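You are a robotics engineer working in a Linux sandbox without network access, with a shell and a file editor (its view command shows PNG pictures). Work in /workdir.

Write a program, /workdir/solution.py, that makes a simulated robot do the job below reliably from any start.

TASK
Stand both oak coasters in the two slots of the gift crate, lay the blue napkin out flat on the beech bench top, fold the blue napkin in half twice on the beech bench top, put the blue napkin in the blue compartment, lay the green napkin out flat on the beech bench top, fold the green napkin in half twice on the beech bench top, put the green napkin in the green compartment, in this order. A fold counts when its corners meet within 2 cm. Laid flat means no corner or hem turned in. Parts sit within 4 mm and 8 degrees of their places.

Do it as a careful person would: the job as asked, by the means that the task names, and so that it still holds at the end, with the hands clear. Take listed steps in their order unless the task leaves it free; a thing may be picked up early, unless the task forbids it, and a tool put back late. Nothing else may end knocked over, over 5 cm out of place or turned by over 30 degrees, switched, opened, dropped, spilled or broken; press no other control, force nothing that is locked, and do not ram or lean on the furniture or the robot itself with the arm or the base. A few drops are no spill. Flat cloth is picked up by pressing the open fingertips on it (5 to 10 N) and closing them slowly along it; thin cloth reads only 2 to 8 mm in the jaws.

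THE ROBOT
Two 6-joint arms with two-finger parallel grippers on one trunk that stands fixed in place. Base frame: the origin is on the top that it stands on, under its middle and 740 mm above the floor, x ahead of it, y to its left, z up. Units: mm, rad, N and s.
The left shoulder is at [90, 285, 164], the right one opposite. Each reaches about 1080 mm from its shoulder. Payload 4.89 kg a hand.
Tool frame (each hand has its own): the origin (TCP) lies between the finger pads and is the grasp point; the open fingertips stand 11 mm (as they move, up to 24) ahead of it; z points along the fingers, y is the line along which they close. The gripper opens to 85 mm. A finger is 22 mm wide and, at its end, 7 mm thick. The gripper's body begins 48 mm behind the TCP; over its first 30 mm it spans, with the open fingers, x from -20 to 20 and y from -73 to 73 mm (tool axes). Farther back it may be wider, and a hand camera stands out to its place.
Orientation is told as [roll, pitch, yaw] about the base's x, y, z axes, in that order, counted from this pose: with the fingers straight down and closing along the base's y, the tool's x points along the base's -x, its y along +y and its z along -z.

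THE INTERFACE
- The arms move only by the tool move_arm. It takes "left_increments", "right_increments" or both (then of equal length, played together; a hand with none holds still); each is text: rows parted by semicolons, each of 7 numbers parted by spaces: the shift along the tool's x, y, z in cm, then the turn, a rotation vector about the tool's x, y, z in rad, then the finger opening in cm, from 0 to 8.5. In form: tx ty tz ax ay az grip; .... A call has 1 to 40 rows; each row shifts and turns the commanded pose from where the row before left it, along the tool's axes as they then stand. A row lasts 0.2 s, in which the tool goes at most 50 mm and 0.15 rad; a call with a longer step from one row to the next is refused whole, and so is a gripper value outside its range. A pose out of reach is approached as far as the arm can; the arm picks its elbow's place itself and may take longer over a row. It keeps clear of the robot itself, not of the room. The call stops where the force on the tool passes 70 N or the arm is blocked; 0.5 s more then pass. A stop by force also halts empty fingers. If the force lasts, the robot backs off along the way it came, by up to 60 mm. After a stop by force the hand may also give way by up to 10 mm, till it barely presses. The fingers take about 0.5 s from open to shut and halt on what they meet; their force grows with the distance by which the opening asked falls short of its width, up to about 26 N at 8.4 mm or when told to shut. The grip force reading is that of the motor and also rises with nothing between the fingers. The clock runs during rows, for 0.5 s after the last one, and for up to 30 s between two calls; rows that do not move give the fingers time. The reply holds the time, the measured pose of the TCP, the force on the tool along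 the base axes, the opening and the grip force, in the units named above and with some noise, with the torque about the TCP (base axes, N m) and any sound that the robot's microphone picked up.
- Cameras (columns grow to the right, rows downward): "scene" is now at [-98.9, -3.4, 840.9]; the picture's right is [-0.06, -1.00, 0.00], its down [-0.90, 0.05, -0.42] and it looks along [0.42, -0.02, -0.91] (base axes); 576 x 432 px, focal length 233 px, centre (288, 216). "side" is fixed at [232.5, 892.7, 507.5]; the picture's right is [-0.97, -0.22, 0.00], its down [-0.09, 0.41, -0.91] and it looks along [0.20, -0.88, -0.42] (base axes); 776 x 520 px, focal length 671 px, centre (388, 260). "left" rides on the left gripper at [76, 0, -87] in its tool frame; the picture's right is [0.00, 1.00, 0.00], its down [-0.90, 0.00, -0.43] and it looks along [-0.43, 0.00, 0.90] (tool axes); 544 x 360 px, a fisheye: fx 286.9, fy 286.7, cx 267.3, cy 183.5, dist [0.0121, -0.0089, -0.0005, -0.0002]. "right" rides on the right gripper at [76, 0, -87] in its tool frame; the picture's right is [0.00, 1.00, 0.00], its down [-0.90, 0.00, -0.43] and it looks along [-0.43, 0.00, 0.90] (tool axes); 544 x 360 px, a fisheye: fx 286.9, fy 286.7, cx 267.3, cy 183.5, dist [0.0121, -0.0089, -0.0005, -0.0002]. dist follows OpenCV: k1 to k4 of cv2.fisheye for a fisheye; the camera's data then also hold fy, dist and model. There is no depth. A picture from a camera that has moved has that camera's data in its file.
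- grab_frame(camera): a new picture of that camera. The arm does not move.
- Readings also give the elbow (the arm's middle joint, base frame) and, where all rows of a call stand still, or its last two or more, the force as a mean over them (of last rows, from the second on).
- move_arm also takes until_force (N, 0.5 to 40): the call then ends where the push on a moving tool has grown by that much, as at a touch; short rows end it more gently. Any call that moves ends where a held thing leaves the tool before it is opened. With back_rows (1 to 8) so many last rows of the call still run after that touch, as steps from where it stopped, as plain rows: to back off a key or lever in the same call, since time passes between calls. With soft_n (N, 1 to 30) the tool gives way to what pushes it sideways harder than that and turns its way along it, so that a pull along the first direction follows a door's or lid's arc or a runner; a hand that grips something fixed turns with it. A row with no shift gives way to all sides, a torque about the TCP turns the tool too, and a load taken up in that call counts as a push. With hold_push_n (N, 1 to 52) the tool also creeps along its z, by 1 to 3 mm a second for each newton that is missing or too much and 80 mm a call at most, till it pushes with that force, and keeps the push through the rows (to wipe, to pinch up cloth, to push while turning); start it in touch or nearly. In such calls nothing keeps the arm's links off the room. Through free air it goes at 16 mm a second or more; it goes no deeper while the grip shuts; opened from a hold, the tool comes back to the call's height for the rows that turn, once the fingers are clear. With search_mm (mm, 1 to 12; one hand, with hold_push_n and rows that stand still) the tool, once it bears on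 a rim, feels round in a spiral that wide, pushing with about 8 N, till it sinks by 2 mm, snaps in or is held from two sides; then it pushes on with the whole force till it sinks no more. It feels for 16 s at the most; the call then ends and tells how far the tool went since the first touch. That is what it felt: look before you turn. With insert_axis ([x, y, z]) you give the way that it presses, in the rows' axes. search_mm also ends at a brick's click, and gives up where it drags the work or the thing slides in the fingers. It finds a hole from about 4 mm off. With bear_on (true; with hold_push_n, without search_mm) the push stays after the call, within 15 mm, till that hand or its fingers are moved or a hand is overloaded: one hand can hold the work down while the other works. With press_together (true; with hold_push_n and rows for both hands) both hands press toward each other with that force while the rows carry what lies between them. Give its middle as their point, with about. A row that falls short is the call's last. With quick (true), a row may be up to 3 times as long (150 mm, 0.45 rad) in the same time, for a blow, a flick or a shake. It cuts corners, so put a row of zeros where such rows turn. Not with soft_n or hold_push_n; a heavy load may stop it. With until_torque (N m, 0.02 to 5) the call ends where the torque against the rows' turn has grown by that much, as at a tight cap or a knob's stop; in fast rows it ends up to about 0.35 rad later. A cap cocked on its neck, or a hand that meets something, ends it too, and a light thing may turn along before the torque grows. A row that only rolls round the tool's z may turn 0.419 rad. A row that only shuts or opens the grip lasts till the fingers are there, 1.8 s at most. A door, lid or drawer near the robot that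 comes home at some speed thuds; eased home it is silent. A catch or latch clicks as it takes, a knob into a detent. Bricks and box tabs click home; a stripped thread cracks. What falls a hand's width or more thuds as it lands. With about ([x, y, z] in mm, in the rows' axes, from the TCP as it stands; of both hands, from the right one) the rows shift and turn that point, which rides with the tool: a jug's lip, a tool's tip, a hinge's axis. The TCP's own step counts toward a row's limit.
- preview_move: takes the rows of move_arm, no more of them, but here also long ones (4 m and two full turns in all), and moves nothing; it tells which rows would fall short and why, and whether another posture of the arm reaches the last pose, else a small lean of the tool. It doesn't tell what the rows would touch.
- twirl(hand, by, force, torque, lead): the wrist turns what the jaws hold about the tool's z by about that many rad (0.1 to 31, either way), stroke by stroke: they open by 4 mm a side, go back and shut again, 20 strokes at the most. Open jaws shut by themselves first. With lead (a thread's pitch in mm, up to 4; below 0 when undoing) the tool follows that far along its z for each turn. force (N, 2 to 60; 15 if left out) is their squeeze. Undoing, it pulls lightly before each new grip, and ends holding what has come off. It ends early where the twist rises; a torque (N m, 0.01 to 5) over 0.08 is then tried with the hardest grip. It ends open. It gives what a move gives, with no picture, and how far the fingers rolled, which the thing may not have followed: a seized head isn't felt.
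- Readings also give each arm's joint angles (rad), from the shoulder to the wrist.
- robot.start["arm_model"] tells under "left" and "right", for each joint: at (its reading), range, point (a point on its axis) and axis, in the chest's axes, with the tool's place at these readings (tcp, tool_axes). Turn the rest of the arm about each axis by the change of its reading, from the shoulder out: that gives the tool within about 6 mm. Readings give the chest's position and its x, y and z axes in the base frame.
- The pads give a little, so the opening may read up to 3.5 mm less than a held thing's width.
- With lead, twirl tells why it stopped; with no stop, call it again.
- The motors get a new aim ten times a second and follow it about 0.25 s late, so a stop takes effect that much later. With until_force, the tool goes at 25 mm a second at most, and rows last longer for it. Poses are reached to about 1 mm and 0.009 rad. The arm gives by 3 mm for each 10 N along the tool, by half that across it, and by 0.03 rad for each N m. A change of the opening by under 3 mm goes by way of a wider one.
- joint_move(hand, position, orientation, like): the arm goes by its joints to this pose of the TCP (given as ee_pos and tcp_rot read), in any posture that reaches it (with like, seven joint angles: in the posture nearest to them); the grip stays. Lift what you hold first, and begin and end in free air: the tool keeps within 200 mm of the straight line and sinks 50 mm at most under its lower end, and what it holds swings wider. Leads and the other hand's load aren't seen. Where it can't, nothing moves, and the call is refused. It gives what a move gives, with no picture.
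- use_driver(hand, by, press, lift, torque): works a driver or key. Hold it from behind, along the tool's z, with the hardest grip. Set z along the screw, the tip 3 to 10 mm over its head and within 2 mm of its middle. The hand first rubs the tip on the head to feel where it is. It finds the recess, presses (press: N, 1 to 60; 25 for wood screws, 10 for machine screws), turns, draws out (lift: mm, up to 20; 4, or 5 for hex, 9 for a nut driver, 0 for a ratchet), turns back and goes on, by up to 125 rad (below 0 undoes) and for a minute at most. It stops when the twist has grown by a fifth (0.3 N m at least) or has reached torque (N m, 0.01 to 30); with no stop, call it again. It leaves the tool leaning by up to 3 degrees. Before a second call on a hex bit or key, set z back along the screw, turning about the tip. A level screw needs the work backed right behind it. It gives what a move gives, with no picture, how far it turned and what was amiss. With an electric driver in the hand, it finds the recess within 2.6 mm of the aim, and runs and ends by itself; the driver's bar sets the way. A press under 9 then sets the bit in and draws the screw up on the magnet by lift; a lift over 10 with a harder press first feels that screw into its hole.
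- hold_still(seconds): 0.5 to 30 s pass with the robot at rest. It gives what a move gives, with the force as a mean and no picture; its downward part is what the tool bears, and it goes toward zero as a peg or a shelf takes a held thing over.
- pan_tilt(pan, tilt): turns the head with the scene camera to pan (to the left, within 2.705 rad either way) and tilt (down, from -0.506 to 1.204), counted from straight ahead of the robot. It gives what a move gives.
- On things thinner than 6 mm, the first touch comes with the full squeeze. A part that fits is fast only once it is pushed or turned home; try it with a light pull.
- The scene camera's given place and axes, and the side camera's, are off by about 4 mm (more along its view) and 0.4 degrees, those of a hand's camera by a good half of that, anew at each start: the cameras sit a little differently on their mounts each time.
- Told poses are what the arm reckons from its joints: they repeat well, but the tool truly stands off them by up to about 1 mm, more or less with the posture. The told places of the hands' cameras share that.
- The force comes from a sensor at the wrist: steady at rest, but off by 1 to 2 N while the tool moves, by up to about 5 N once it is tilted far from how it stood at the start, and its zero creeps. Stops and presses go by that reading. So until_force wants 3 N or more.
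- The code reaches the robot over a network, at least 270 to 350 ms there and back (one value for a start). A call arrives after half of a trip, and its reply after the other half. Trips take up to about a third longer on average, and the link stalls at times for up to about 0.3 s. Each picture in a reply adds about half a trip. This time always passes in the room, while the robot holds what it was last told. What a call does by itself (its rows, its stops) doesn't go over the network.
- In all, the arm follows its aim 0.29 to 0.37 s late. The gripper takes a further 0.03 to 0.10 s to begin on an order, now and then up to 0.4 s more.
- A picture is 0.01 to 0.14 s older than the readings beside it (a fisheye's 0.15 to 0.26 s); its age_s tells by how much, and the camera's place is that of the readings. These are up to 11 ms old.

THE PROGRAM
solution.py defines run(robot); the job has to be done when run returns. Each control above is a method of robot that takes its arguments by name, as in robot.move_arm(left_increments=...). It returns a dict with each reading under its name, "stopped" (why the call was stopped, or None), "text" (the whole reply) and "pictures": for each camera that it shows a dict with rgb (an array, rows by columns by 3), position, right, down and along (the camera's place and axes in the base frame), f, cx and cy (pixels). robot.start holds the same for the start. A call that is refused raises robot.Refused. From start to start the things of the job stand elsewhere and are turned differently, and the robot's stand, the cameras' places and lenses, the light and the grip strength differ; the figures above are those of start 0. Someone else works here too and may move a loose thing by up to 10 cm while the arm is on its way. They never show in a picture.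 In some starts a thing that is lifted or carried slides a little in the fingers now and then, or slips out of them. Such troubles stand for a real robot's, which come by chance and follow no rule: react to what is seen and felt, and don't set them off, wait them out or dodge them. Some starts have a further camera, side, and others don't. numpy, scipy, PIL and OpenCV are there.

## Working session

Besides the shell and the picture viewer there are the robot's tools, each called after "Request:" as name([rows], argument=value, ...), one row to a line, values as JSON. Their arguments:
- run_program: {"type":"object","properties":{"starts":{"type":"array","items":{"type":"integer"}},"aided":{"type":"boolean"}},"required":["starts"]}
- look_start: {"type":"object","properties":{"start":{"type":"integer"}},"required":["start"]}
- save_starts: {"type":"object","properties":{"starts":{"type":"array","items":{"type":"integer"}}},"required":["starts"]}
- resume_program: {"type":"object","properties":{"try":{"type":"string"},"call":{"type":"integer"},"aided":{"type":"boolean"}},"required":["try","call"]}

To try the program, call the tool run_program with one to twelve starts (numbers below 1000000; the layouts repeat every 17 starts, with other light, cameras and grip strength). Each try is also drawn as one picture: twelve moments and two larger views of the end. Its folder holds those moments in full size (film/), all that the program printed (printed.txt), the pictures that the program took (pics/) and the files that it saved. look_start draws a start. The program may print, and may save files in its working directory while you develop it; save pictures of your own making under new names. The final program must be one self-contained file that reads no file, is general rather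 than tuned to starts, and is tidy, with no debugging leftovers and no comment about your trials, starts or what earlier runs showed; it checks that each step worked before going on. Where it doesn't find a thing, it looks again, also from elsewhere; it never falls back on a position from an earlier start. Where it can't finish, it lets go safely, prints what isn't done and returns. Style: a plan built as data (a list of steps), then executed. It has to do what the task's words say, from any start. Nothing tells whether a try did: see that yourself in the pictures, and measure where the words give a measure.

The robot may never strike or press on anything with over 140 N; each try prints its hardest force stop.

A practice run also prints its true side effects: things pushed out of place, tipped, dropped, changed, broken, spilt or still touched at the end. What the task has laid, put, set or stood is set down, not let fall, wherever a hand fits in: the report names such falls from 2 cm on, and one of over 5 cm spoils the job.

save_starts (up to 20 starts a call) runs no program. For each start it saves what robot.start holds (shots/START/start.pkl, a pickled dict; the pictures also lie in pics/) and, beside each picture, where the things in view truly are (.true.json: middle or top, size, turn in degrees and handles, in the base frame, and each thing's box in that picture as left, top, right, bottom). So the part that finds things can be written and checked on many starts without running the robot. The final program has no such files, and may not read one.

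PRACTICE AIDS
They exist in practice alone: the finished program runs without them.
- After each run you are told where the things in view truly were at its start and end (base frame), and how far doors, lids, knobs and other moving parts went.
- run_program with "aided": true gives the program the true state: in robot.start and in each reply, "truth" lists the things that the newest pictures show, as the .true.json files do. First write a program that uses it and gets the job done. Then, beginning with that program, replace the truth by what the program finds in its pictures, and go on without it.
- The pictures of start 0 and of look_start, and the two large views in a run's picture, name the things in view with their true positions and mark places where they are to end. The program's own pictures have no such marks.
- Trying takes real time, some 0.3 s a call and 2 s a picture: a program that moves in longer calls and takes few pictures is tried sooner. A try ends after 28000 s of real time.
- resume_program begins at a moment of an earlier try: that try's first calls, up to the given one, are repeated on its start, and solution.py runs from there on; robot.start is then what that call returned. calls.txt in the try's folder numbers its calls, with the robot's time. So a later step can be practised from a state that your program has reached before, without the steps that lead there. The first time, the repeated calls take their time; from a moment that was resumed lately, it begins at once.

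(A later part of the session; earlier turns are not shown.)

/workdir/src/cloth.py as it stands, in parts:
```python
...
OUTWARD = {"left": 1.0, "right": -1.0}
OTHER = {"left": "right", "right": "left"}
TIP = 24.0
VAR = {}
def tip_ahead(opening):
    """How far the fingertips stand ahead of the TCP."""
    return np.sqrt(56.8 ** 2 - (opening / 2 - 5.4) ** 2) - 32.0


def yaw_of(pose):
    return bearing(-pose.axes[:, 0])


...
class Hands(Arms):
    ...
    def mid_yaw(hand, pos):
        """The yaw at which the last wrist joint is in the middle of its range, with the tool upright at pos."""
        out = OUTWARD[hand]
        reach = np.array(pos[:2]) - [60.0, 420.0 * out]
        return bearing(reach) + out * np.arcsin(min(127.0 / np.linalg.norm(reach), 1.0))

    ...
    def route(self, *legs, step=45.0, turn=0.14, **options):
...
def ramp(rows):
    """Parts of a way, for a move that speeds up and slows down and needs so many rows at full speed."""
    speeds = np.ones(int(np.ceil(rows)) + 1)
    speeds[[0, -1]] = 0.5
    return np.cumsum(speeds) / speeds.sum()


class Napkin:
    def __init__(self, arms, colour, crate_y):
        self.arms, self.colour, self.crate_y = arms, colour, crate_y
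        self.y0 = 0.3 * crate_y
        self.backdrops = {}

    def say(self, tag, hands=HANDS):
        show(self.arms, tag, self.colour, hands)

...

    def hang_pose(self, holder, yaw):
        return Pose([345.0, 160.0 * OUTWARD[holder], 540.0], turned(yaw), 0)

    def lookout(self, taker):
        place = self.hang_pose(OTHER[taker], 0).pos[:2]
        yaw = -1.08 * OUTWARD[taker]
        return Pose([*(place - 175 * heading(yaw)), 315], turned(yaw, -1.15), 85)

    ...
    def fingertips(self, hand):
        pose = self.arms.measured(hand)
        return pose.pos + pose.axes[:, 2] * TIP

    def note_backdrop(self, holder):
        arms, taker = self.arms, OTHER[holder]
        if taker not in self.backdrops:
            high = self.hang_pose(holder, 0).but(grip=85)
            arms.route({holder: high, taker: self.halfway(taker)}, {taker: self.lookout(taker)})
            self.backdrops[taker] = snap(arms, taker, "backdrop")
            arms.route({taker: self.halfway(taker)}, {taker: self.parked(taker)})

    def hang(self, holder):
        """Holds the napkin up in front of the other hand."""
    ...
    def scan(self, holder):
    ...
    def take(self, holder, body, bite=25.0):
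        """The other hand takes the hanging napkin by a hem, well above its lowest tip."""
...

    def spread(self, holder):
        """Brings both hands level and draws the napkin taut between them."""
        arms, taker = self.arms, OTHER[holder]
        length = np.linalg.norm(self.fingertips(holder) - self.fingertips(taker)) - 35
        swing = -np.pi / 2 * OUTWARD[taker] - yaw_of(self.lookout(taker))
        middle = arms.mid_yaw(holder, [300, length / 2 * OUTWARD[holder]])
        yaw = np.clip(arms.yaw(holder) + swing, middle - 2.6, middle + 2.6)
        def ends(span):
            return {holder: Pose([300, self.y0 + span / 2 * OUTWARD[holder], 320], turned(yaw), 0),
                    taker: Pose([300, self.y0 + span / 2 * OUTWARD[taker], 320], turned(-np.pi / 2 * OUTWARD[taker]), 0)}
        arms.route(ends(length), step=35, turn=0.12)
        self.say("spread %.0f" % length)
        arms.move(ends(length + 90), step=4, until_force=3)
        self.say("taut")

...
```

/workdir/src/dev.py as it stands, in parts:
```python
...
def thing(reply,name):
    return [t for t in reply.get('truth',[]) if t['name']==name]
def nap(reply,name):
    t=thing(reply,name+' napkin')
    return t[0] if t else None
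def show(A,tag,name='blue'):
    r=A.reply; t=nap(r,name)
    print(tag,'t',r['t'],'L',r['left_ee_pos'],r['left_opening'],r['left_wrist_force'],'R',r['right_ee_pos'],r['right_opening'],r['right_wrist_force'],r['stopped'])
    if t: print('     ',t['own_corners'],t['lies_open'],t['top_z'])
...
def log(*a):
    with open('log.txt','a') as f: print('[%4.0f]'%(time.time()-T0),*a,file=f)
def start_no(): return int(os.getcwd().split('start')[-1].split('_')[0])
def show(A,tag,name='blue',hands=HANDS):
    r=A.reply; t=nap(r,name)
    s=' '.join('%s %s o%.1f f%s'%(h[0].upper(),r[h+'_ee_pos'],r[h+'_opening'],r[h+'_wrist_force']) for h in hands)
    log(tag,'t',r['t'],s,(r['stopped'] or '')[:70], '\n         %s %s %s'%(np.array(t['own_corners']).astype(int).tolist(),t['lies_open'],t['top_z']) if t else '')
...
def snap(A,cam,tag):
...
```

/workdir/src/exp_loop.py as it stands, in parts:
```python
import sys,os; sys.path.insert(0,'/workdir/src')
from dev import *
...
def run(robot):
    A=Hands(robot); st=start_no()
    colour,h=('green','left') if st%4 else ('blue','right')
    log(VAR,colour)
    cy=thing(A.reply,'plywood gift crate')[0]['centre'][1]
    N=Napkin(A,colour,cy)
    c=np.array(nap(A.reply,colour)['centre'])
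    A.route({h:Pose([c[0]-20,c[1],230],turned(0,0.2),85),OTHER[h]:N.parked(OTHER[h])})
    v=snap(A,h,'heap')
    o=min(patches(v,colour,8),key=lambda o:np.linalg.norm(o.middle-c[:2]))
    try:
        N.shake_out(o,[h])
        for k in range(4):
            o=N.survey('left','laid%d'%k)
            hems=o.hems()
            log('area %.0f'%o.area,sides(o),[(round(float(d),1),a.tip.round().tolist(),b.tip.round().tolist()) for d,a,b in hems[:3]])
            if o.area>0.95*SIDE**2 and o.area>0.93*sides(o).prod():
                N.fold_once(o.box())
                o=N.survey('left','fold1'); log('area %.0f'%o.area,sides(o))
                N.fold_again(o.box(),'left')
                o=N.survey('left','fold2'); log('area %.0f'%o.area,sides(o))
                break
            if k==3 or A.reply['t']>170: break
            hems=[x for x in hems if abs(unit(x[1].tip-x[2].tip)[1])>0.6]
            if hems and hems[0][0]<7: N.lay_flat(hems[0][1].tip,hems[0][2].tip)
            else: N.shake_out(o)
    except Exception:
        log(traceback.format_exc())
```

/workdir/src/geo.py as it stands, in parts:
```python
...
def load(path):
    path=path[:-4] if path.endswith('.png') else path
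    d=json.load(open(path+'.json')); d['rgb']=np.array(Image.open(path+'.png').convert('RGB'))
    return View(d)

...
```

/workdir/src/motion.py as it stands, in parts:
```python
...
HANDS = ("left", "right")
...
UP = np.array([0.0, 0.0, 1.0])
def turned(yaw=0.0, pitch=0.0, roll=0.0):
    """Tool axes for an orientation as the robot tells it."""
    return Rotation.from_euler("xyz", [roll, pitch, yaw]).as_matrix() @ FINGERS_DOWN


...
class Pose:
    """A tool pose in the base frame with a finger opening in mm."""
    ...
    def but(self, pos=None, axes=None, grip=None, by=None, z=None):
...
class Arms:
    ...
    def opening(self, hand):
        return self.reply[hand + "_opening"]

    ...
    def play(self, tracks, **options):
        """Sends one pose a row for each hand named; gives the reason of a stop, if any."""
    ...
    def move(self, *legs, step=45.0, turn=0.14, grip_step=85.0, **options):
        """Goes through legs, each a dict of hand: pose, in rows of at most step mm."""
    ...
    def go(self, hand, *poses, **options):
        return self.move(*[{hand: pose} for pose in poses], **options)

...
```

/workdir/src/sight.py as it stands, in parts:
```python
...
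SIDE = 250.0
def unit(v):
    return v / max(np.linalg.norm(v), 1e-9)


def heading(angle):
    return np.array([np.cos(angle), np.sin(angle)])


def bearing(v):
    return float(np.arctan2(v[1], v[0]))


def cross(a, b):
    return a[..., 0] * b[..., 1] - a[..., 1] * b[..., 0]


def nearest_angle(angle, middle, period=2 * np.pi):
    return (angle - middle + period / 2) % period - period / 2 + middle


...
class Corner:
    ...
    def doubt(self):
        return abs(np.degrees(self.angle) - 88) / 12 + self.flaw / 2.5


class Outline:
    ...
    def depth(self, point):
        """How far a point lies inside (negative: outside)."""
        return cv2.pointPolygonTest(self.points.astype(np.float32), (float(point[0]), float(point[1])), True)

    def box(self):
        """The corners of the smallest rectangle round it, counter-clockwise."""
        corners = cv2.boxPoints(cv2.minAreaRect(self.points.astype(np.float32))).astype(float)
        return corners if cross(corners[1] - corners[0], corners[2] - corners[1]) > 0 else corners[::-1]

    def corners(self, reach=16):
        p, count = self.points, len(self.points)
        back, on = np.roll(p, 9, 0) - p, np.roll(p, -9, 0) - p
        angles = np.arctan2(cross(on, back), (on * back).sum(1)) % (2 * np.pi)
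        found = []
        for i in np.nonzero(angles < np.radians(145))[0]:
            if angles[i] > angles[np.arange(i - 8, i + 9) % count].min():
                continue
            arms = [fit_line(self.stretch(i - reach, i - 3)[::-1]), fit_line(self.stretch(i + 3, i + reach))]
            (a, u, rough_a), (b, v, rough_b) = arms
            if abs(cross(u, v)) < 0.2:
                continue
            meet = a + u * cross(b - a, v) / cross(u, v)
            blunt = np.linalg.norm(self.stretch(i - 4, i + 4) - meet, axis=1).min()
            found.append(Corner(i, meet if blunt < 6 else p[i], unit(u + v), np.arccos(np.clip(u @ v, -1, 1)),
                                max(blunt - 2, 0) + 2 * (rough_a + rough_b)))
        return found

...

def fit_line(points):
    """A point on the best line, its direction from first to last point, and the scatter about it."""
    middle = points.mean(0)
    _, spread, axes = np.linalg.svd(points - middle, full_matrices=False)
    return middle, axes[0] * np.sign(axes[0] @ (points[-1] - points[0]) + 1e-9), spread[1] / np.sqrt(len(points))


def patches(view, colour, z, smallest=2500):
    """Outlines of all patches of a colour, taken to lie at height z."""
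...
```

```bash
cd /workdir && cp src/cloth.py src/old_cloth_007.txt
python3 - <<'EOF'
s=open('/workdir/src/sight.py').read()
s=s.replace('''    def corners(self, reach=16):''','''    def quad(self):
        """The corners, counter-clockwise, where lines through its four sides meet."""
        corners = self.box()
        for _ in range(2):
            lines = []
            for a, b in zip(corners, np.roll(corners, -1, 0)):
                length = np.linalg.norm(b - a)
                along, off = (self.points - a) @ unit(b - a) / length, cross(unit(b - a), self.points - a)
                side = (along > 0.14) & (along < 0.86) & (off < 35)
                if side.sum() < 8:
                    return corners
                lines.append(fit_line(self.points[side])[:2])
            corners = np.array([meeting(*lines[k - 1], *lines[k]) for k in range(4)])
        return corners

    def corners(self, reach=16):''')
s=s.replace("meet = a + u * cross(b - a, v) / cross(u, v)","meet = meeting(a, u, b, v)")
s=s.replace('''def fit_line(points):''','''def meeting(a, u, b, v):
    """Where the line through a along u meets that through b along v."""
    return a + u * cross(b - a, v) / (cross(u, v) or 1e-9)


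def side_lengths(corners):
    return np.linalg.norm(np.roll(corners, -1, 0) - corners, axis=1)


def fit_line(points):''')
open('/workdir/src/sight.py','w').write(s)

s=open('/workdir/src/cloth.py').read()
i=s.index('class Napkin'); j=s.index('    def hang_pose'); k=s.index('    def spread')
head='''class Grip:
    """A place to pinch: the point between the fingertips, the way into the cloth and the tool's yaw."""

    def __init__(self, point, inward, yaw):
        self.point, self.inward, self.yaw = point, inward, yaw


def on_bench(point, height, yaw, opening, way=None, lean=0.0):
    """The pose with the fingertips' middle at a point; with lean, the finger on the side of way stands lower."""
    axes = turned(yaw)
    if lean:
        axes = Rotation.from_rotvec(lean * np.cross(UP, np.r_[way, 0])).as_matrix() @ axes
    return Pose(np.r_[point, height] - axes[:, 2] * tip_ahead(opening), axes, opening)


def hem_grips(a, b, inset=16.0, depth=10.0):
    """Grips for both hands near the ends of the edge a to b, which has the cloth on its left."""
    along = unit(b - a)
    inward = np.array([-along[1], along[0]])
    ends = [a + along * inset + inward * depth, b - along * inset + inward * depth]
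    yaw = nearest_angle(bearing(along), -1.17, np.pi)
    if heading(yaw) @ along < 0:
        ends.reverse()
    return {hand: Grip(end, inward, yaw) for hand, end in zip(HANDS, ends)}


def facing(corners, way):
    """The corners in an order that begins with the two of the side facing that way."""
    return np.roll(corners, -int(np.argmax((corners + np.roll(corners, -1, 0)) @ way)), 0)


class Napkin:
    def __init__(self, arms, colour, crate_y):
        self.arms, self.colour, self.crate_y = arms, colour, crate_y
        self.backdrops = {}

    def say(self, tag, hands=HANDS):
        show(self.arms, tag, self.colour, hands)

    def parked(self, hand):
        return Pose([330, 290 * OUTWARD[hand], 300], turned(-0.8 * OUTWARD[hand]), 85)

    def survey(self, hand, tag, z=2.0):
        arms = self.arms
        arms.route({hand: Pose([290, -25, 275], turned(0, 0.3), 85), OTHER[hand]: self.parked(OTHER[hand])})
        view = snap(arms, hand, tag)
        found = [o for o in patches(view, self.colour, z) if o.middle[0] < 390 and abs(o.middle[1]) < 280]
        self.say(tag, [])
        return max(found, key=lambda o: o.area) if found else None

    def pinch(self, grips, opening=45.0, slide=1.0, above=4.0, lean=0.0, press=7.0):
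        """Presses the open fingertips on the cloth and shuts them; with slide, the inner one keeps its place."""
        arms = self.arms

        def at(height, gap=opening):
            return {h: on_bench(g.point + g.inward * slide * (opening - gap) / 2, height, g.yaw, gap, -g.inward, lean)
                    for h, g in grips.items()}

        arms.route(at(95), at(above + 14))
        arms.move(at(above), step=7)
        gaps = [opening] * 3 + list(np.linspace(opening, 0, 8)) + [0, 0]
        arms.play({h: [at(above, gap)[h].but(by=turned(g.yaw)[:, 0] * 0.6 * (i % 2)) for i, gap in enumerate(gaps)]
                   for h, g in grips.items()}, hold_push_n=press)
        self.say("pinched", grips)
        return all(arms.opening(h) > 0.3 for h in grips)

    def best_tip(self, outline, hands):
        """The hand and the grip for the most corner-like tip of the outline."""
        best = None
        for corner in outline.corners():
            for hand in hands:
                for rank, (inset, turn) in enumerate(VAR.get("tips", [(14, np.pi / 2), (20, 0.0)])):
                    point = corner.tip + corner.inward * inset
                    yaw = nearest_angle(bearing(corner.inward) + turn, self.arms.mid_yaw(hand, point), np.pi)
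                    axes = turned(yaw)
                    feet = [point + axes[:2, 0] * a + axes[:2, 1] * b for a in (-12, 12) for b in (-31, 31)]
                    clear = min(max(abs(f[0] - 475) - 90, abs(f[1] - self.crate_y) - 198) for f in feet)
                    if clear < 5 or np.linalg.norm(point - [60, 420 * OUTWARD[hand]]) < 265 or point[0] < 75:
                        continue
                    cost = corner.doubt() + 0.5 * rank - OUTWARD[hand] * point[1] / 2000
                    if best is None or cost < best[0]:
                        best = (cost, hand, Grip(point, corner.inward, yaw))
        log("pick", best[1], best[2].point, best[2].inward, round(best[2].yaw, 2))
        return best[1:]

'''
tail='''    def draw_taut(self, most):
        """Moves the hands apart till the cloth between them pulls."""
        arms = self.arms
        out = unit((arms.aim["left"].pos - arms.aim["right"].pos) * [1, 1, 0])
        arms.move({h: arms.aim[h].but(by=out * OUTWARD[h] * most / 2) for h in HANDS}, step=3, until_force=3)
        self.say("taut")

    def spread(self, holder):
        """Brings both hands level and draws the napkin taut between them."""
        arms, taker = self.arms, OTHER[holder]
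        span = np.linalg.norm(self.fingertips(holder) - self.fingertips(taker)) - 30
        swing = -np.pi / 2 * OUTWARD[taker] - yaw_of(self.lookout(taker))
        places = {h: [372, 20 * OUTWARD[holder] + span / 2 * OUTWARD[h], 320] for h in HANDS}
        middle = arms.mid_yaw(holder, places[holder])
        yaws = {holder: np.clip(arms.yaw(holder) + swing, middle - 2.5, middle + 2.5), taker: -np.pi / 2 * OUTWARD[taker]}
        arms.route({h: Pose(places[h], turned(yaws[h]), 0) for h in HANDS}, step=35, turn=0.12)
        self.draw_taut(90)

    def lay(self, way, travel, drop):
        """Draws the napkin that hangs by drop from both hands on to the bench."""
        arms = self.arms
        start = dict(arms.aim)

        def at(gone, height):
            return {h: start[h].but(by=np.r_[way * gone, 0], z=height + TIP) for h in HANDS}

        arms.route(at(0, drop + 25), step=35)
        arms.move(at(12, drop), at(65, drop - 20), at(travel - 25, 35), at(travel, 8), step=18)
        self.say("down")

    def release(self, hands, way, level, stroke=50.0, opening=32.0, lean=0.0):
        """Lets go, and strokes the edge that stood in the jaws down along way with the trailing finger."""
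        arms = self.arms
        start = {h: (self.arms.aim[h].pos[:2] + self.arms.aim[h].axes[:2, 2] * TIP, yaw_of(arms.aim[h])) for h in hands}

        def at(gone, height, gap=opening, tilt=0.0):
            return {h: on_bench(p + way * gone, level + height, yaw, gap, -way, tilt) for h, (p, yaw) in start.items()}

        arms.move(at(1, 8, 12), at(2, 8, 24), at(4, 7), at(14, 5, tilt=lean / 2), at(stroke, 4, tilt=lean),
                  at(stroke - 2, 30, tilt=lean), step=9)
        arms.route(at(stroke - 25, 100, 50))
        self.say("released", [])

    def shake_out(self, outline, hands=HANDS):
        arms = self.arms
        holder, grip = self.best_tip(outline, hands)
        taker = OTHER[holder]
        self.note_backdrop(holder)
        arms.route({taker: self.parked(taker)})
        if not self.pinch({holder: grip}, slide=0, above=6):
            arms.route({holder: arms.aim[holder].but(z=150, grip=85)})
            return False
        self.hang(holder)
        for _ in range(3):
            body = self.scan(holder)
            if not len(body):
                log("LOST")
                return False
            if self.take(holder, body):
                self.spread(holder)
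                self.lay(heading(np.pi), 235, 200)
                self.release(HANDS, heading(np.pi), 0, stroke=35)
                return True
            log("MISSED")
            arms.route({taker: self.lookout(taker)})
        return False

    def lay_flat(self, a, b, inset=16.0):
        arms = self.arms
        grips = hem_grips(a, b, inset)
        if not self.pinch(grips):
            log("HEM PINCH FAILED")
        half = np.linalg.norm(grips["left"].point - grips["right"].point) / 2 - 4
        middle, yaw = sum(g.point + g.inward * 50 for g in grips.values()) / 2, grips["left"].yaw

        def at(part, z):
            angle, centre = yaw * (1 - part), middle + (np.array([225, 160]) - middle) * part ** 2
            return {h: Pose([*(centre - OUTWARD[h] * half * heading(angle)), z], turned(angle), 0) for h in HANDS}

        arms.route(at(0, 270), step=35)
        arms.move(*[at(part, 290) for part in ramp(max(abs(yaw) / 0.13, 6))])
        self.draw_taut(36)
        self.lay(heading(-np.pi / 2), 293, SIDE - 32)
        self.release(HANDS, heading(-np.pi / 2), 0)

    def smooth(self, corner, inward):
        """Pins the napkin near a corner with one finger and strokes the corner outward with the other."""
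        arms = self.arms
        hand = "left" if corner[1] > -60 else "right"
        yaw = nearest_angle(bearing(inward) + np.pi / 2, 0, np.pi)

        def at(height, gap):
            return on_bench(corner + inward * (60 - gap / 2), height, yaw, gap, inward, 0.025)

        arms.route({hand: at(95, 8), OTHER[hand]: self.parked(OTHER[hand])}, {hand: at(16, 8)})
        arms.go(hand, at(3, 8), step=7)
        arms.play({hand: [at(3, gap).but(by=turned(yaw)[:, 0] * 0.6 * (i % 2))
                          for i, gap in enumerate([8, 8, 8, *np.linspace(8, 56, 9), 56])]}, hold_push_n=4)
        self.say("smoothed", [hand])
        arms.route({hand: arms.aim[hand].but(z=120)}, step=30)

    def turn_over(self, grips, goals, level, **release):
        """Carries the held edge in an arc till the grips are over their goals, and lets go."""
        arms = self.arms
        start = {h: g.point + g.inward * 22 for h, g in grips.items()}
        way = unit(sum(goals[h].point - start[h] for h in grips))
        arc = []
        for angle in np.linspace(0, np.pi, 17)[1:]:
            part = 0.3 * (1 - np.cos(angle)) + 0.4 * angle / np.pi
            height = 70 * np.sin(angle) ** 0.9 + (level + 8) * angle / np.pi
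            arc.append({h: on_bench(start[h] + (goals[h].point - start[h]) * part, height,
                                    g.yaw + (nearest_angle(goals[h].yaw, g.yaw, np.pi) - g.yaw) * part, 0)
                        for h, g in grips.items()})
        arms.move(*arc, step=30)
        self.say("folded", grips)
        self.release(list(grips), way, level, **release)

    def fold_once(self, corners):
        a, b, c, d = facing(corners, heading(-np.pi / 2))
        grips, goals = hem_grips(a, b), hem_grips(c, d, depth=32.0)
        if not self.pinch(grips):
            log("FOLD PINCH FAILED")
        self.turn_over(grips, goals, 2.0)

    def fold_again(self, corners):
        a, b, c, d = facing(corners, heading(0))
        grips, goals = hem_grips(a, b, 17), hem_grips(c, d, 17, depth=32.0)
        grips["right"].yaw += np.pi
        if not self.pinch(grips, above=6, lean=VAR.get("lean", 0.04), press=VAR.get("press", 7)):
            log("FOLD2 PINCH FAILED")
        for h in HANDS:
            snap(self.arms, h, "grip2")
        self.turn_over(grips, goals, 6.0, stroke=42, opening=22, lean=0.12)

    def put_away(self, corners, centre):
        arms = self.arms
        a, b, c, d = facing(corners, heading(0))
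        inward = unit(c + d - a - b)
        hand = "left" if centre[1] > 0 else "right"
        yaw = nearest_angle(bearing(inward), np.pi, 2 * np.pi) - np.pi + np.pi / 2 * (-1 if self.colour == "green" else 1)
        arms.route({OTHER[hand]: self.parked(OTHER[hand])})
        if not self.pinch({hand: Grip((a + b) / 2 + inward * 12, inward, yaw)}, opening=50, above=8, lean=0.06):
            log("PACKET PINCH FAILED")
        snap(arms, hand, "grip3")
        end = np.pi / 2 * np.sign(yaw)

        def at(x, height):
            return {hand: on_bench(centre + [x, 0], height, end, 0)}

        arms.route({hand: arms.aim[hand].but(by=[-25, 0, 60])}, {hand: arms.aim[hand].but(by=[-40, 0, 190])}, at(-55, 190), step=30)
        self.say("carried", [hand])
        snap(arms, "scene", "carried")
        arms.move(at(-55, 108), at(-40, 92), at(15, 45), at(30, 22), step=12)
        self.say("in", [hand])
        self.release([hand], heading(0), 14, stroke=18, opening=26)
'''
s=s[:i]+head+s[j:k]+tail
open('/workdir/src/cloth.py','w').write(s)
EOF
cat > solution.py <<'EOF'
import sys,os; sys.path.insert(0,'/workdir/src')
from dev import *
from cloth import *
import traceback
def measure(o):
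    q=o.quad(); gaps=np.array([-o.depth(c) for c in q])
    log('area %.0f'%o.area,'quad',q.round().tolist(),'sides',side_lengths(q),'gaps',gaps)
    return q,gaps
def run(robot):
    A=Hands(robot); st=start_no()
    colour,h=('green','left') if st%4 else ('blue','right')
    VAR.update(lean=[0.02,0.05,0.08][st%3],press=[7,14][st//3%2])
    if st%2==0: VAR['tips']=[(48,np.pi/2),(48,0.0),(30,np.pi/2),(14,np.pi/2),(20,0.0)]
    log(VAR,colour)
    cy=thing(A.reply,'plywood gift crate')[0]['centre'][1]
    N=Napkin(A,colour,cy)
    c=np.array(nap(A.reply,colour)['centre'])
    A.route({h:Pose([c[0]-20,c[1],230],turned(0,0.2),85),OTHER[h]:N.parked(OTHER[h])})
    v=snap(A,h,'heap')
    o=min(patches(v,colour,8),key=lambda o:np.linalg.norm(o.middle-c[:2]))
    try:
        N.shake_out(o,[h]); smoothed=False
        for k in range(7):
            o=N.survey('left','laid%d'%k)
            q,gaps=measure(o)
            if A.reply['t']>210: break
            if side_lengths(q).min()>215 and o.area>0.85*SIDE**2:
                if side_lengths(q).min()>240 and gaps.max()<10:
                    N.fold_once(q)
                    q,_=measure(N.survey('left','fold1',5))
                    N.fold_again(q)
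                    q,_=measure(N.survey('left','fold2',10))
                    N.put_away(q,np.array([475,cy+(108 if colour=='green' else -108)]))
                    A.route({'left':Pose([500,cy+(108 if colour=='green' else -108),230],turned(0,0.3),85),'right':N.parked('right').but(by=[0,-100,0])})
                    snap(A,'left','end'); N.say('end',[])
                    break
                if gaps.max()>=10 and not smoothed:
                    for c in q[gaps>=10]: N.smooth(c,unit(q.mean(0)-c))
                    smoothed=True
                else:
                    a,b=facing(q,heading(np.pi/2))[:2]; N.lay_flat(a,b,24); smoothed=False
                continue
            hems=o.hems()
            log('hems',[(round(float(d),1),a.tip.round().tolist(),b.tip.round().tolist()) for d,a,b in hems[:3]])
            hems=[x for x in hems if hem_grips(x[1].tip,x[2].tip)['left'].yaw>-2.3]
            if hems and hems[0][0]<7: N.lay_flat(hems[0][1].tip,hems[0][2].tip)
            else: N.shake_out(o)
    except Exception:
        log(traceback.format_exc()[-400:])
EOF
python3 - <<'EOF'
import sys,glob; sys.path.insert(0,'/workdir/src')
from cloth import *
np.set_printoptions(precision=0,suppress=True,linewidth=200)
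for f in sorted(glob.glob('/workdir/runs/00[79]_*/snaps/*laid[1-3_]*.png')):
    v=load(f); o=max([o for c in ('blue','green') for o in patches(v,c,2) if o.middle[0]<390 and abs(o.middle[1])<200],key=lambda o:o.area)
    q=o.quad(); print(f.split('/')[3],f[-14:-9],'%.2f'%(o.area/250**2),side_lengths(q),np.array([-o.depth(c) for c in q]))
print(on_bench(np.array([0,0]),0,0,40,np.array([0,1.]),0.1).axes.round(2).tolist())
EOF
```

```text
007_start0 laid1 0.98 [253. 249. 245. 249.] [12.  9.  7.  4.]
007_start1 laid1 0.97 [242. 246. 255. 253.] [12.  1. 23.  6.]
007_start1 laid2 0.97 [244. 245. 251. 254.] [ 9.  1. 21.  9.]
007_start10 laid1 0.88 [248. 243. 250. 205.] [ 3. 15.  3.  2.]
007_start2 laid1 0.89 [242. 244. 229. 234.] [ 4. 11.  4.  7.]
007_start3 laid1 0.87 [247. 227. 248. 215.] [2. 3. 4. 4.]
007_start3 laid2 0.84 [251. 219. 246. 208.] [4. 4. 3. 4.]
007_start4 laid1 0.97 [226. 254. 263. 251.] [11.  8. 16.  9.]
007_start5 laid1 0.45 [150. 297. 109. 312.] [16. 50. 15. 27.]
007_start6 laid1 0.95 [246. 245. 244. 243.] [6. 5. 8. 4.]
007_start7 laid1 0.97 [248. 247. 248. 251.] [ 3. 13.  1. 26.]
007_start9 laid1 0.84 [215. 241. 224. 245.] [ 5.  0. 26. -2.]
007_start9 laid2 0.82 [197. 244. 229. 246.] [ 5.  1. 23. -1.]
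007_start9 laid3 0.79 [188. 245. 220. 246.] [ 3.  1. 24.  0.]
009_start0 _laid 0.98 [242. 244. 251. 256.] [1. 5. 2. 4.]
[[-1.0, 0.0, 0.0], [0.0, 1.0, -0.1], [0.0, -0.1, -1.0]]
```

```bash
cd /workdir; ls; ls runs | tail -5; wc -l src/*.py solution.py tools/*.py
```

```text
pics
runs
shots
solution.py
src
start0
tools
view
007_start7
007_start9
008_start0
009_start0
010_start0
  401 src/cloth.py
   56 src/dev.py
   60 src/exp_hang.py
   34 src/exp_loop.py
   57 src/geo.py
   38 src/kin.py
  103 src/motion.py
  187 src/sight.py
   49 solution.py
    9 tools/brief.py
   24 tools/carvetest.py
   14 tools/crop.py
   13 tools/mont.py
   30 tools/scans.py
   18 tools/scanview.py
   12 tools/summ.py
   21 tools/tops.py
 1126 total
```

```bash
cd /workdir; cat src/geo.py src/motion.py src/dev.py
```

```text
import numpy as np, cv2, json
from PIL import Image
from scipy.spatial.transform import Rotation

class View:
    """A picture with its camera's place and lens."""

    def __init__(self, picture):
        self.rgb = np.ascontiguousarray(picture["rgb"])
        self.pos = np.array(picture["position"], float)
        axes = np.array([picture["right"], picture["down"], picture["along"]], float)
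        u, _, vt = np.linalg.svd(axes)
        self.axes = u @ vt
        self.f = np.array([picture["f"], picture.get("fy", picture["f"])], float)
        self.c = np.array([picture["cx"], picture["cy"]], float)
        self.dist = np.array(picture["dist"], float) if picture.get("model") == "fisheye" else None

    def bend(self, theta):
        t2, k = theta * theta, self.dist
        return theta * (1 + t2 * (k[0] + t2 * (k[1] + t2 * (k[2] + t2 * k[3]))))

    def project(self, points):
        q = (np.asarray(points, float) - self.pos) @ self.axes.T
        if self.dist is None:
            xy = q[..., :2] / np.maximum(q[..., 2:], 1e-3)
        else:
            r = np.maximum(np.linalg.norm(q[..., :2], axis=-1, keepdims=True), 1e-9)
            xy = q[..., :2] / r * self.bend(np.minimum(np.arctan2(r, q[..., 2:]), 1.5))
        return xy * self.f + self.c

    def rays(self, pixels):
        xy = (np.asarray(pixels, float) - self.c) / self.f
        if self.dist is None:
            d = np.concatenate([xy, np.ones_like(xy[..., :1])], -1)
        else:
            r = np.maximum(np.linalg.norm(xy, axis=-1, keepdims=True), 1e-9)
            theta = r.copy()
            for _ in range(6):
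                theta += r - self.bend(theta)
            d = np.concatenate([xy / r * np.sin(theta), np.cos(theta)], -1)
        d = d @ self.axes
        return d / np.linalg.norm(d, axis=-1, keepdims=True)

    def on_level(self, pixels, z):
        d = self.rays(pixels)
        return self.pos + d * ((z - self.pos[2]) / np.minimum(d[..., 2:], -1e-3))

def load(path):
    path=path[:-4] if path.endswith('.png') else path
    d=json.load(open(path+'.json')); d['rgb']=np.array(Image.open(path+'.png').convert('RGB'))
    return View(d)

def ortho(v,x0,x1,y0,y1,z,res=1.0,img=None):
    xs=np.arange(x1,x0,-res); ys=np.arange(y1,y0,-res)
    X,Y=np.meshgrid(xs,ys,indexing='ij')
    p=v.project(np.stack([X,Y,np.full_like(X,z)],-1)).astype(np.float32)
    return cv2.remap(v.rgb if img is None else img,p[...,0],p[...,1],cv2.INTER_LINEAR)
import numpy as np
from scipy.spatial.transform import Rotation

HANDS = ("left", "right")
FINGERS_DOWN = np.diag([-1.0, 1.0, -1.0])
UP = np.array([0.0, 0.0, 1.0])


def turned(yaw=0.0, pitch=0.0, roll=0.0):
    """Tool axes for an orientation as the robot tells it."""
    return Rotation.from_euler("xyz", [roll, pitch, yaw]).as_matrix() @ FINGERS_DOWN


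def turn_between(a, b):
    return Rotation.from_matrix(a.T @ b).as_rotvec()


class Pose:
    """A tool pose in the base frame with a finger opening in mm."""

    def __init__(self, pos, axes, grip):
        self.pos, self.axes, self.grip = np.array(pos, float), axes, float(grip)

    def but(self, pos=None, axes=None, grip=None, by=None, z=None):
        new = Pose(self.pos if pos is None else pos, self.axes if axes is None else axes,
                   self.grip if grip is None else grip)
        if by is not None:
            new.pos += by
        if z is not None:
            new.pos[2] = z
        return new

    def toward(self, other, part):
        turn = Rotation.from_rotvec(turn_between(self.axes, other.axes) * part).as_matrix()
        return Pose(self.pos + (other.pos - self.pos) * part, self.axes @ turn,
                    self.grip + (other.grip - self.grip) * part)


class Arms:
    """Both arms, moved by absolute poses."""

    def __init__(self, robot):
        self.robot = robot
        self.reply = robot.start
        self.aim = {hand: self.measured(hand) for hand in HANDS}

    def measured(self, hand):
        roll, pitch, yaw = self.reply[hand + "_tcp_rot"]
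        return Pose(self.reply[hand + "_ee_pos"], turned(yaw, pitch, roll), min(self.opening(hand), 85.0))

    def opening(self, hand):
        return self.reply[hand + "_opening"]

    def force(self, hand):
        return np.array(self.reply[hand + "_wrist_force"], float)

    @staticmethod
    def rows_text(start, poses):
        rows = []
        for pose in poses:
            shift = start.axes.T @ (pose.pos - start.pos) / 10
            values = [*shift, *turn_between(start.axes, pose.axes), np.clip(pose.grip / 10, 0, 8.5)]
            rows.append(" ".join(f"{v:.5f}" for v in values))
            start = pose
        return ";".join(rows)

    def play(self, tracks, **options):
        """Sends one pose a row for each hand named; gives the reason of a stop, if any."""
        count = len(next(iter(tracks.values())))
        for first in range(0, count, 40):
            part = {hand: track[first:first + 40] for hand, track in tracks.items()}
            texts = {hand + "_increments": self.rows_text(self.aim[hand], part[hand]) for hand in part}
            self.reply = self.robot.move_arm(**texts, **options)
            for hand in part:
                self.aim[hand], now = part[hand][-1], self.measured(hand)
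                astray = (np.linalg.norm(now.pos - self.aim[hand].pos) > 8
                          or np.linalg.norm(turn_between(now.axes, self.aim[hand].axes)) > 0.05)
                if self.reply["stopped"] or astray or "hold_push_n" in options:
                    self.aim[hand] = now.but(grip=self.aim[hand].grip)
            if self.reply["stopped"]:
                return self.reply["stopped"]
        return None

    def move(self, *legs, step=45.0, turn=0.14, grip_step=85.0, **options):
        """Goes through legs, each a dict of hand: pose, in rows of at most step mm."""
        hands = [hand for hand in HANDS if any(hand in leg for leg in legs)]
        tracks = {hand: [] for hand in hands}
        last = dict(self.aim)
        for leg in legs:
            goal = {hand: leg.get(hand, last[hand]) for hand in hands}
            count = max(int(np.ceil(max(np.linalg.norm(goal[h].pos - last[h].pos) / step,
                                        np.linalg.norm(turn_between(last[h].axes, goal[h].axes)) / turn,
                                        abs(goal[h].grip - last[h].grip) / grip_step, 1e-6))) for h in hands)
            for hand in hands:
                tracks[hand] += [last[hand].toward(goal[hand], (i + 1) / count) for i in range(count)]
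            last.update(goal)
        return self.play(tracks, **options)

    def go(self, hand, *poses, **options):
        return self.move(*[{hand: pose} for pose in poses], **options)

    def rest(self, seconds):
        self.reply = self.robot.hold_still(seconds=seconds)
import sys,time,json,pickle
import numpy as np
from geo import *
from motion import *
np.set_printoptions(precision=1,suppress=True,linewidth=200)
def thing(reply,name):
    return [t for t in reply.get('truth',[]) if t['name']==name]
def nap(reply,name):
    t=thing(reply,name+' napkin')
    return t[0] if t else None
def show(A,tag,name='blue'):
    r=A.reply; t=nap(r,name)
    print(tag,'t',r['t'],'L',r['left_ee_pos'],r['left_opening'],r['left_wrist_force'],'R',r['right_ee_pos'],r['right_opening'],r['right_wrist_force'],r['stopped'])
    if t: print('     ',t['own_corners'],t['lies_open'],t['top_z'])
def grab(A,cam):
    q=A.robot.grab_frame(camera=cam)
    A.last_grab=q
    return View(q['pictures'][cam])
import os
T0=time.time()
def log(*a):
    with open('log.txt','a') as f: print('[%4.0f]'%(time.time()-T0),*a,file=f)
def start_no(): return int(os.getcwd().split('start')[-1].split('_')[0])
def show(A,tag,name='blue',hands=HANDS):
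    r=A.reply; t=nap(r,name)
    s=' '.join('%s %s o%.1f f%s'%(h[0].upper(),r[h+'_ee_pos'],r[h+'_opening'],r[h+'_wrist_force']) for h in hands)
    log(tag,'t',r['t'],s,(r['stopped'] or '')[:70], '\n         %s %s %s'%(np.array(t['own_corners']).astype(int).tolist(),t['lies_open'],t['top_z']) if t else '')
NS=[0]
def snap(A,cam,tag):
    q=A.robot.grab_frame(camera=cam)
    NS[0]+=1
    os.makedirs('snaps',exist_ok=True)
    base='snaps/%03d_%s_%s'%(NS[0],tag,cam)
    p=q['pictures'][cam]
    Image.fromarray(p['rgb']).save(base+'.png')
    d={k:(v.tolist() if hasattr(v,'tolist') else v) for k,v in p.items() if k!='rgb'}
    d['truth']=q.get('truth'); d['reply']={k:v for k,v in A.reply.items() if k not in('pictures','truth','text','arm_model')}
    json.dump(d,open(base+'.json','w'))
    return View(p)
def tip_ahead(g): return 11+np.sqrt(56.8**2-(g/2-5.4)**2)-43.0
def cloth_mask(rgb,name):
    f=cv2.GaussianBlur(rgb,(0,0),0.7).astype(float)+1
    r,g,b=f[...,0],f[...,1],f[...,2]
    if name=='blue': return (b>r*1.15)&(b>g*1.05)&(b>25)
    return (g>r*1.05)&(g>b*1.15)&(g>25)
def sil(v,name,near,z=3):
    m=ortho(v,0,720,-700,700,z,1.0,(cloth_mask(v.rgb,name)*255).astype(np.uint8))>127
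    n,lab,st,ce=cv2.connectedComponentsWithStats(m.astype(np.uint8))
    best=None
    for i in range(1,n):
        if st[i,4]<1500: continue
        c=np.array([720-ce[i][1],700-ce[i][0]]); d=np.linalg.norm(c-near[:2])
        if best is None or d<best[0]: best=(d,i)
    r,c=np.nonzero(lab==best[1])
    return np.stack([720-r,700-c],1).astype(float)
def wrap(a,mid=0.0,per=np.pi): return (a-mid+per/2)%per-per/2+mid
```

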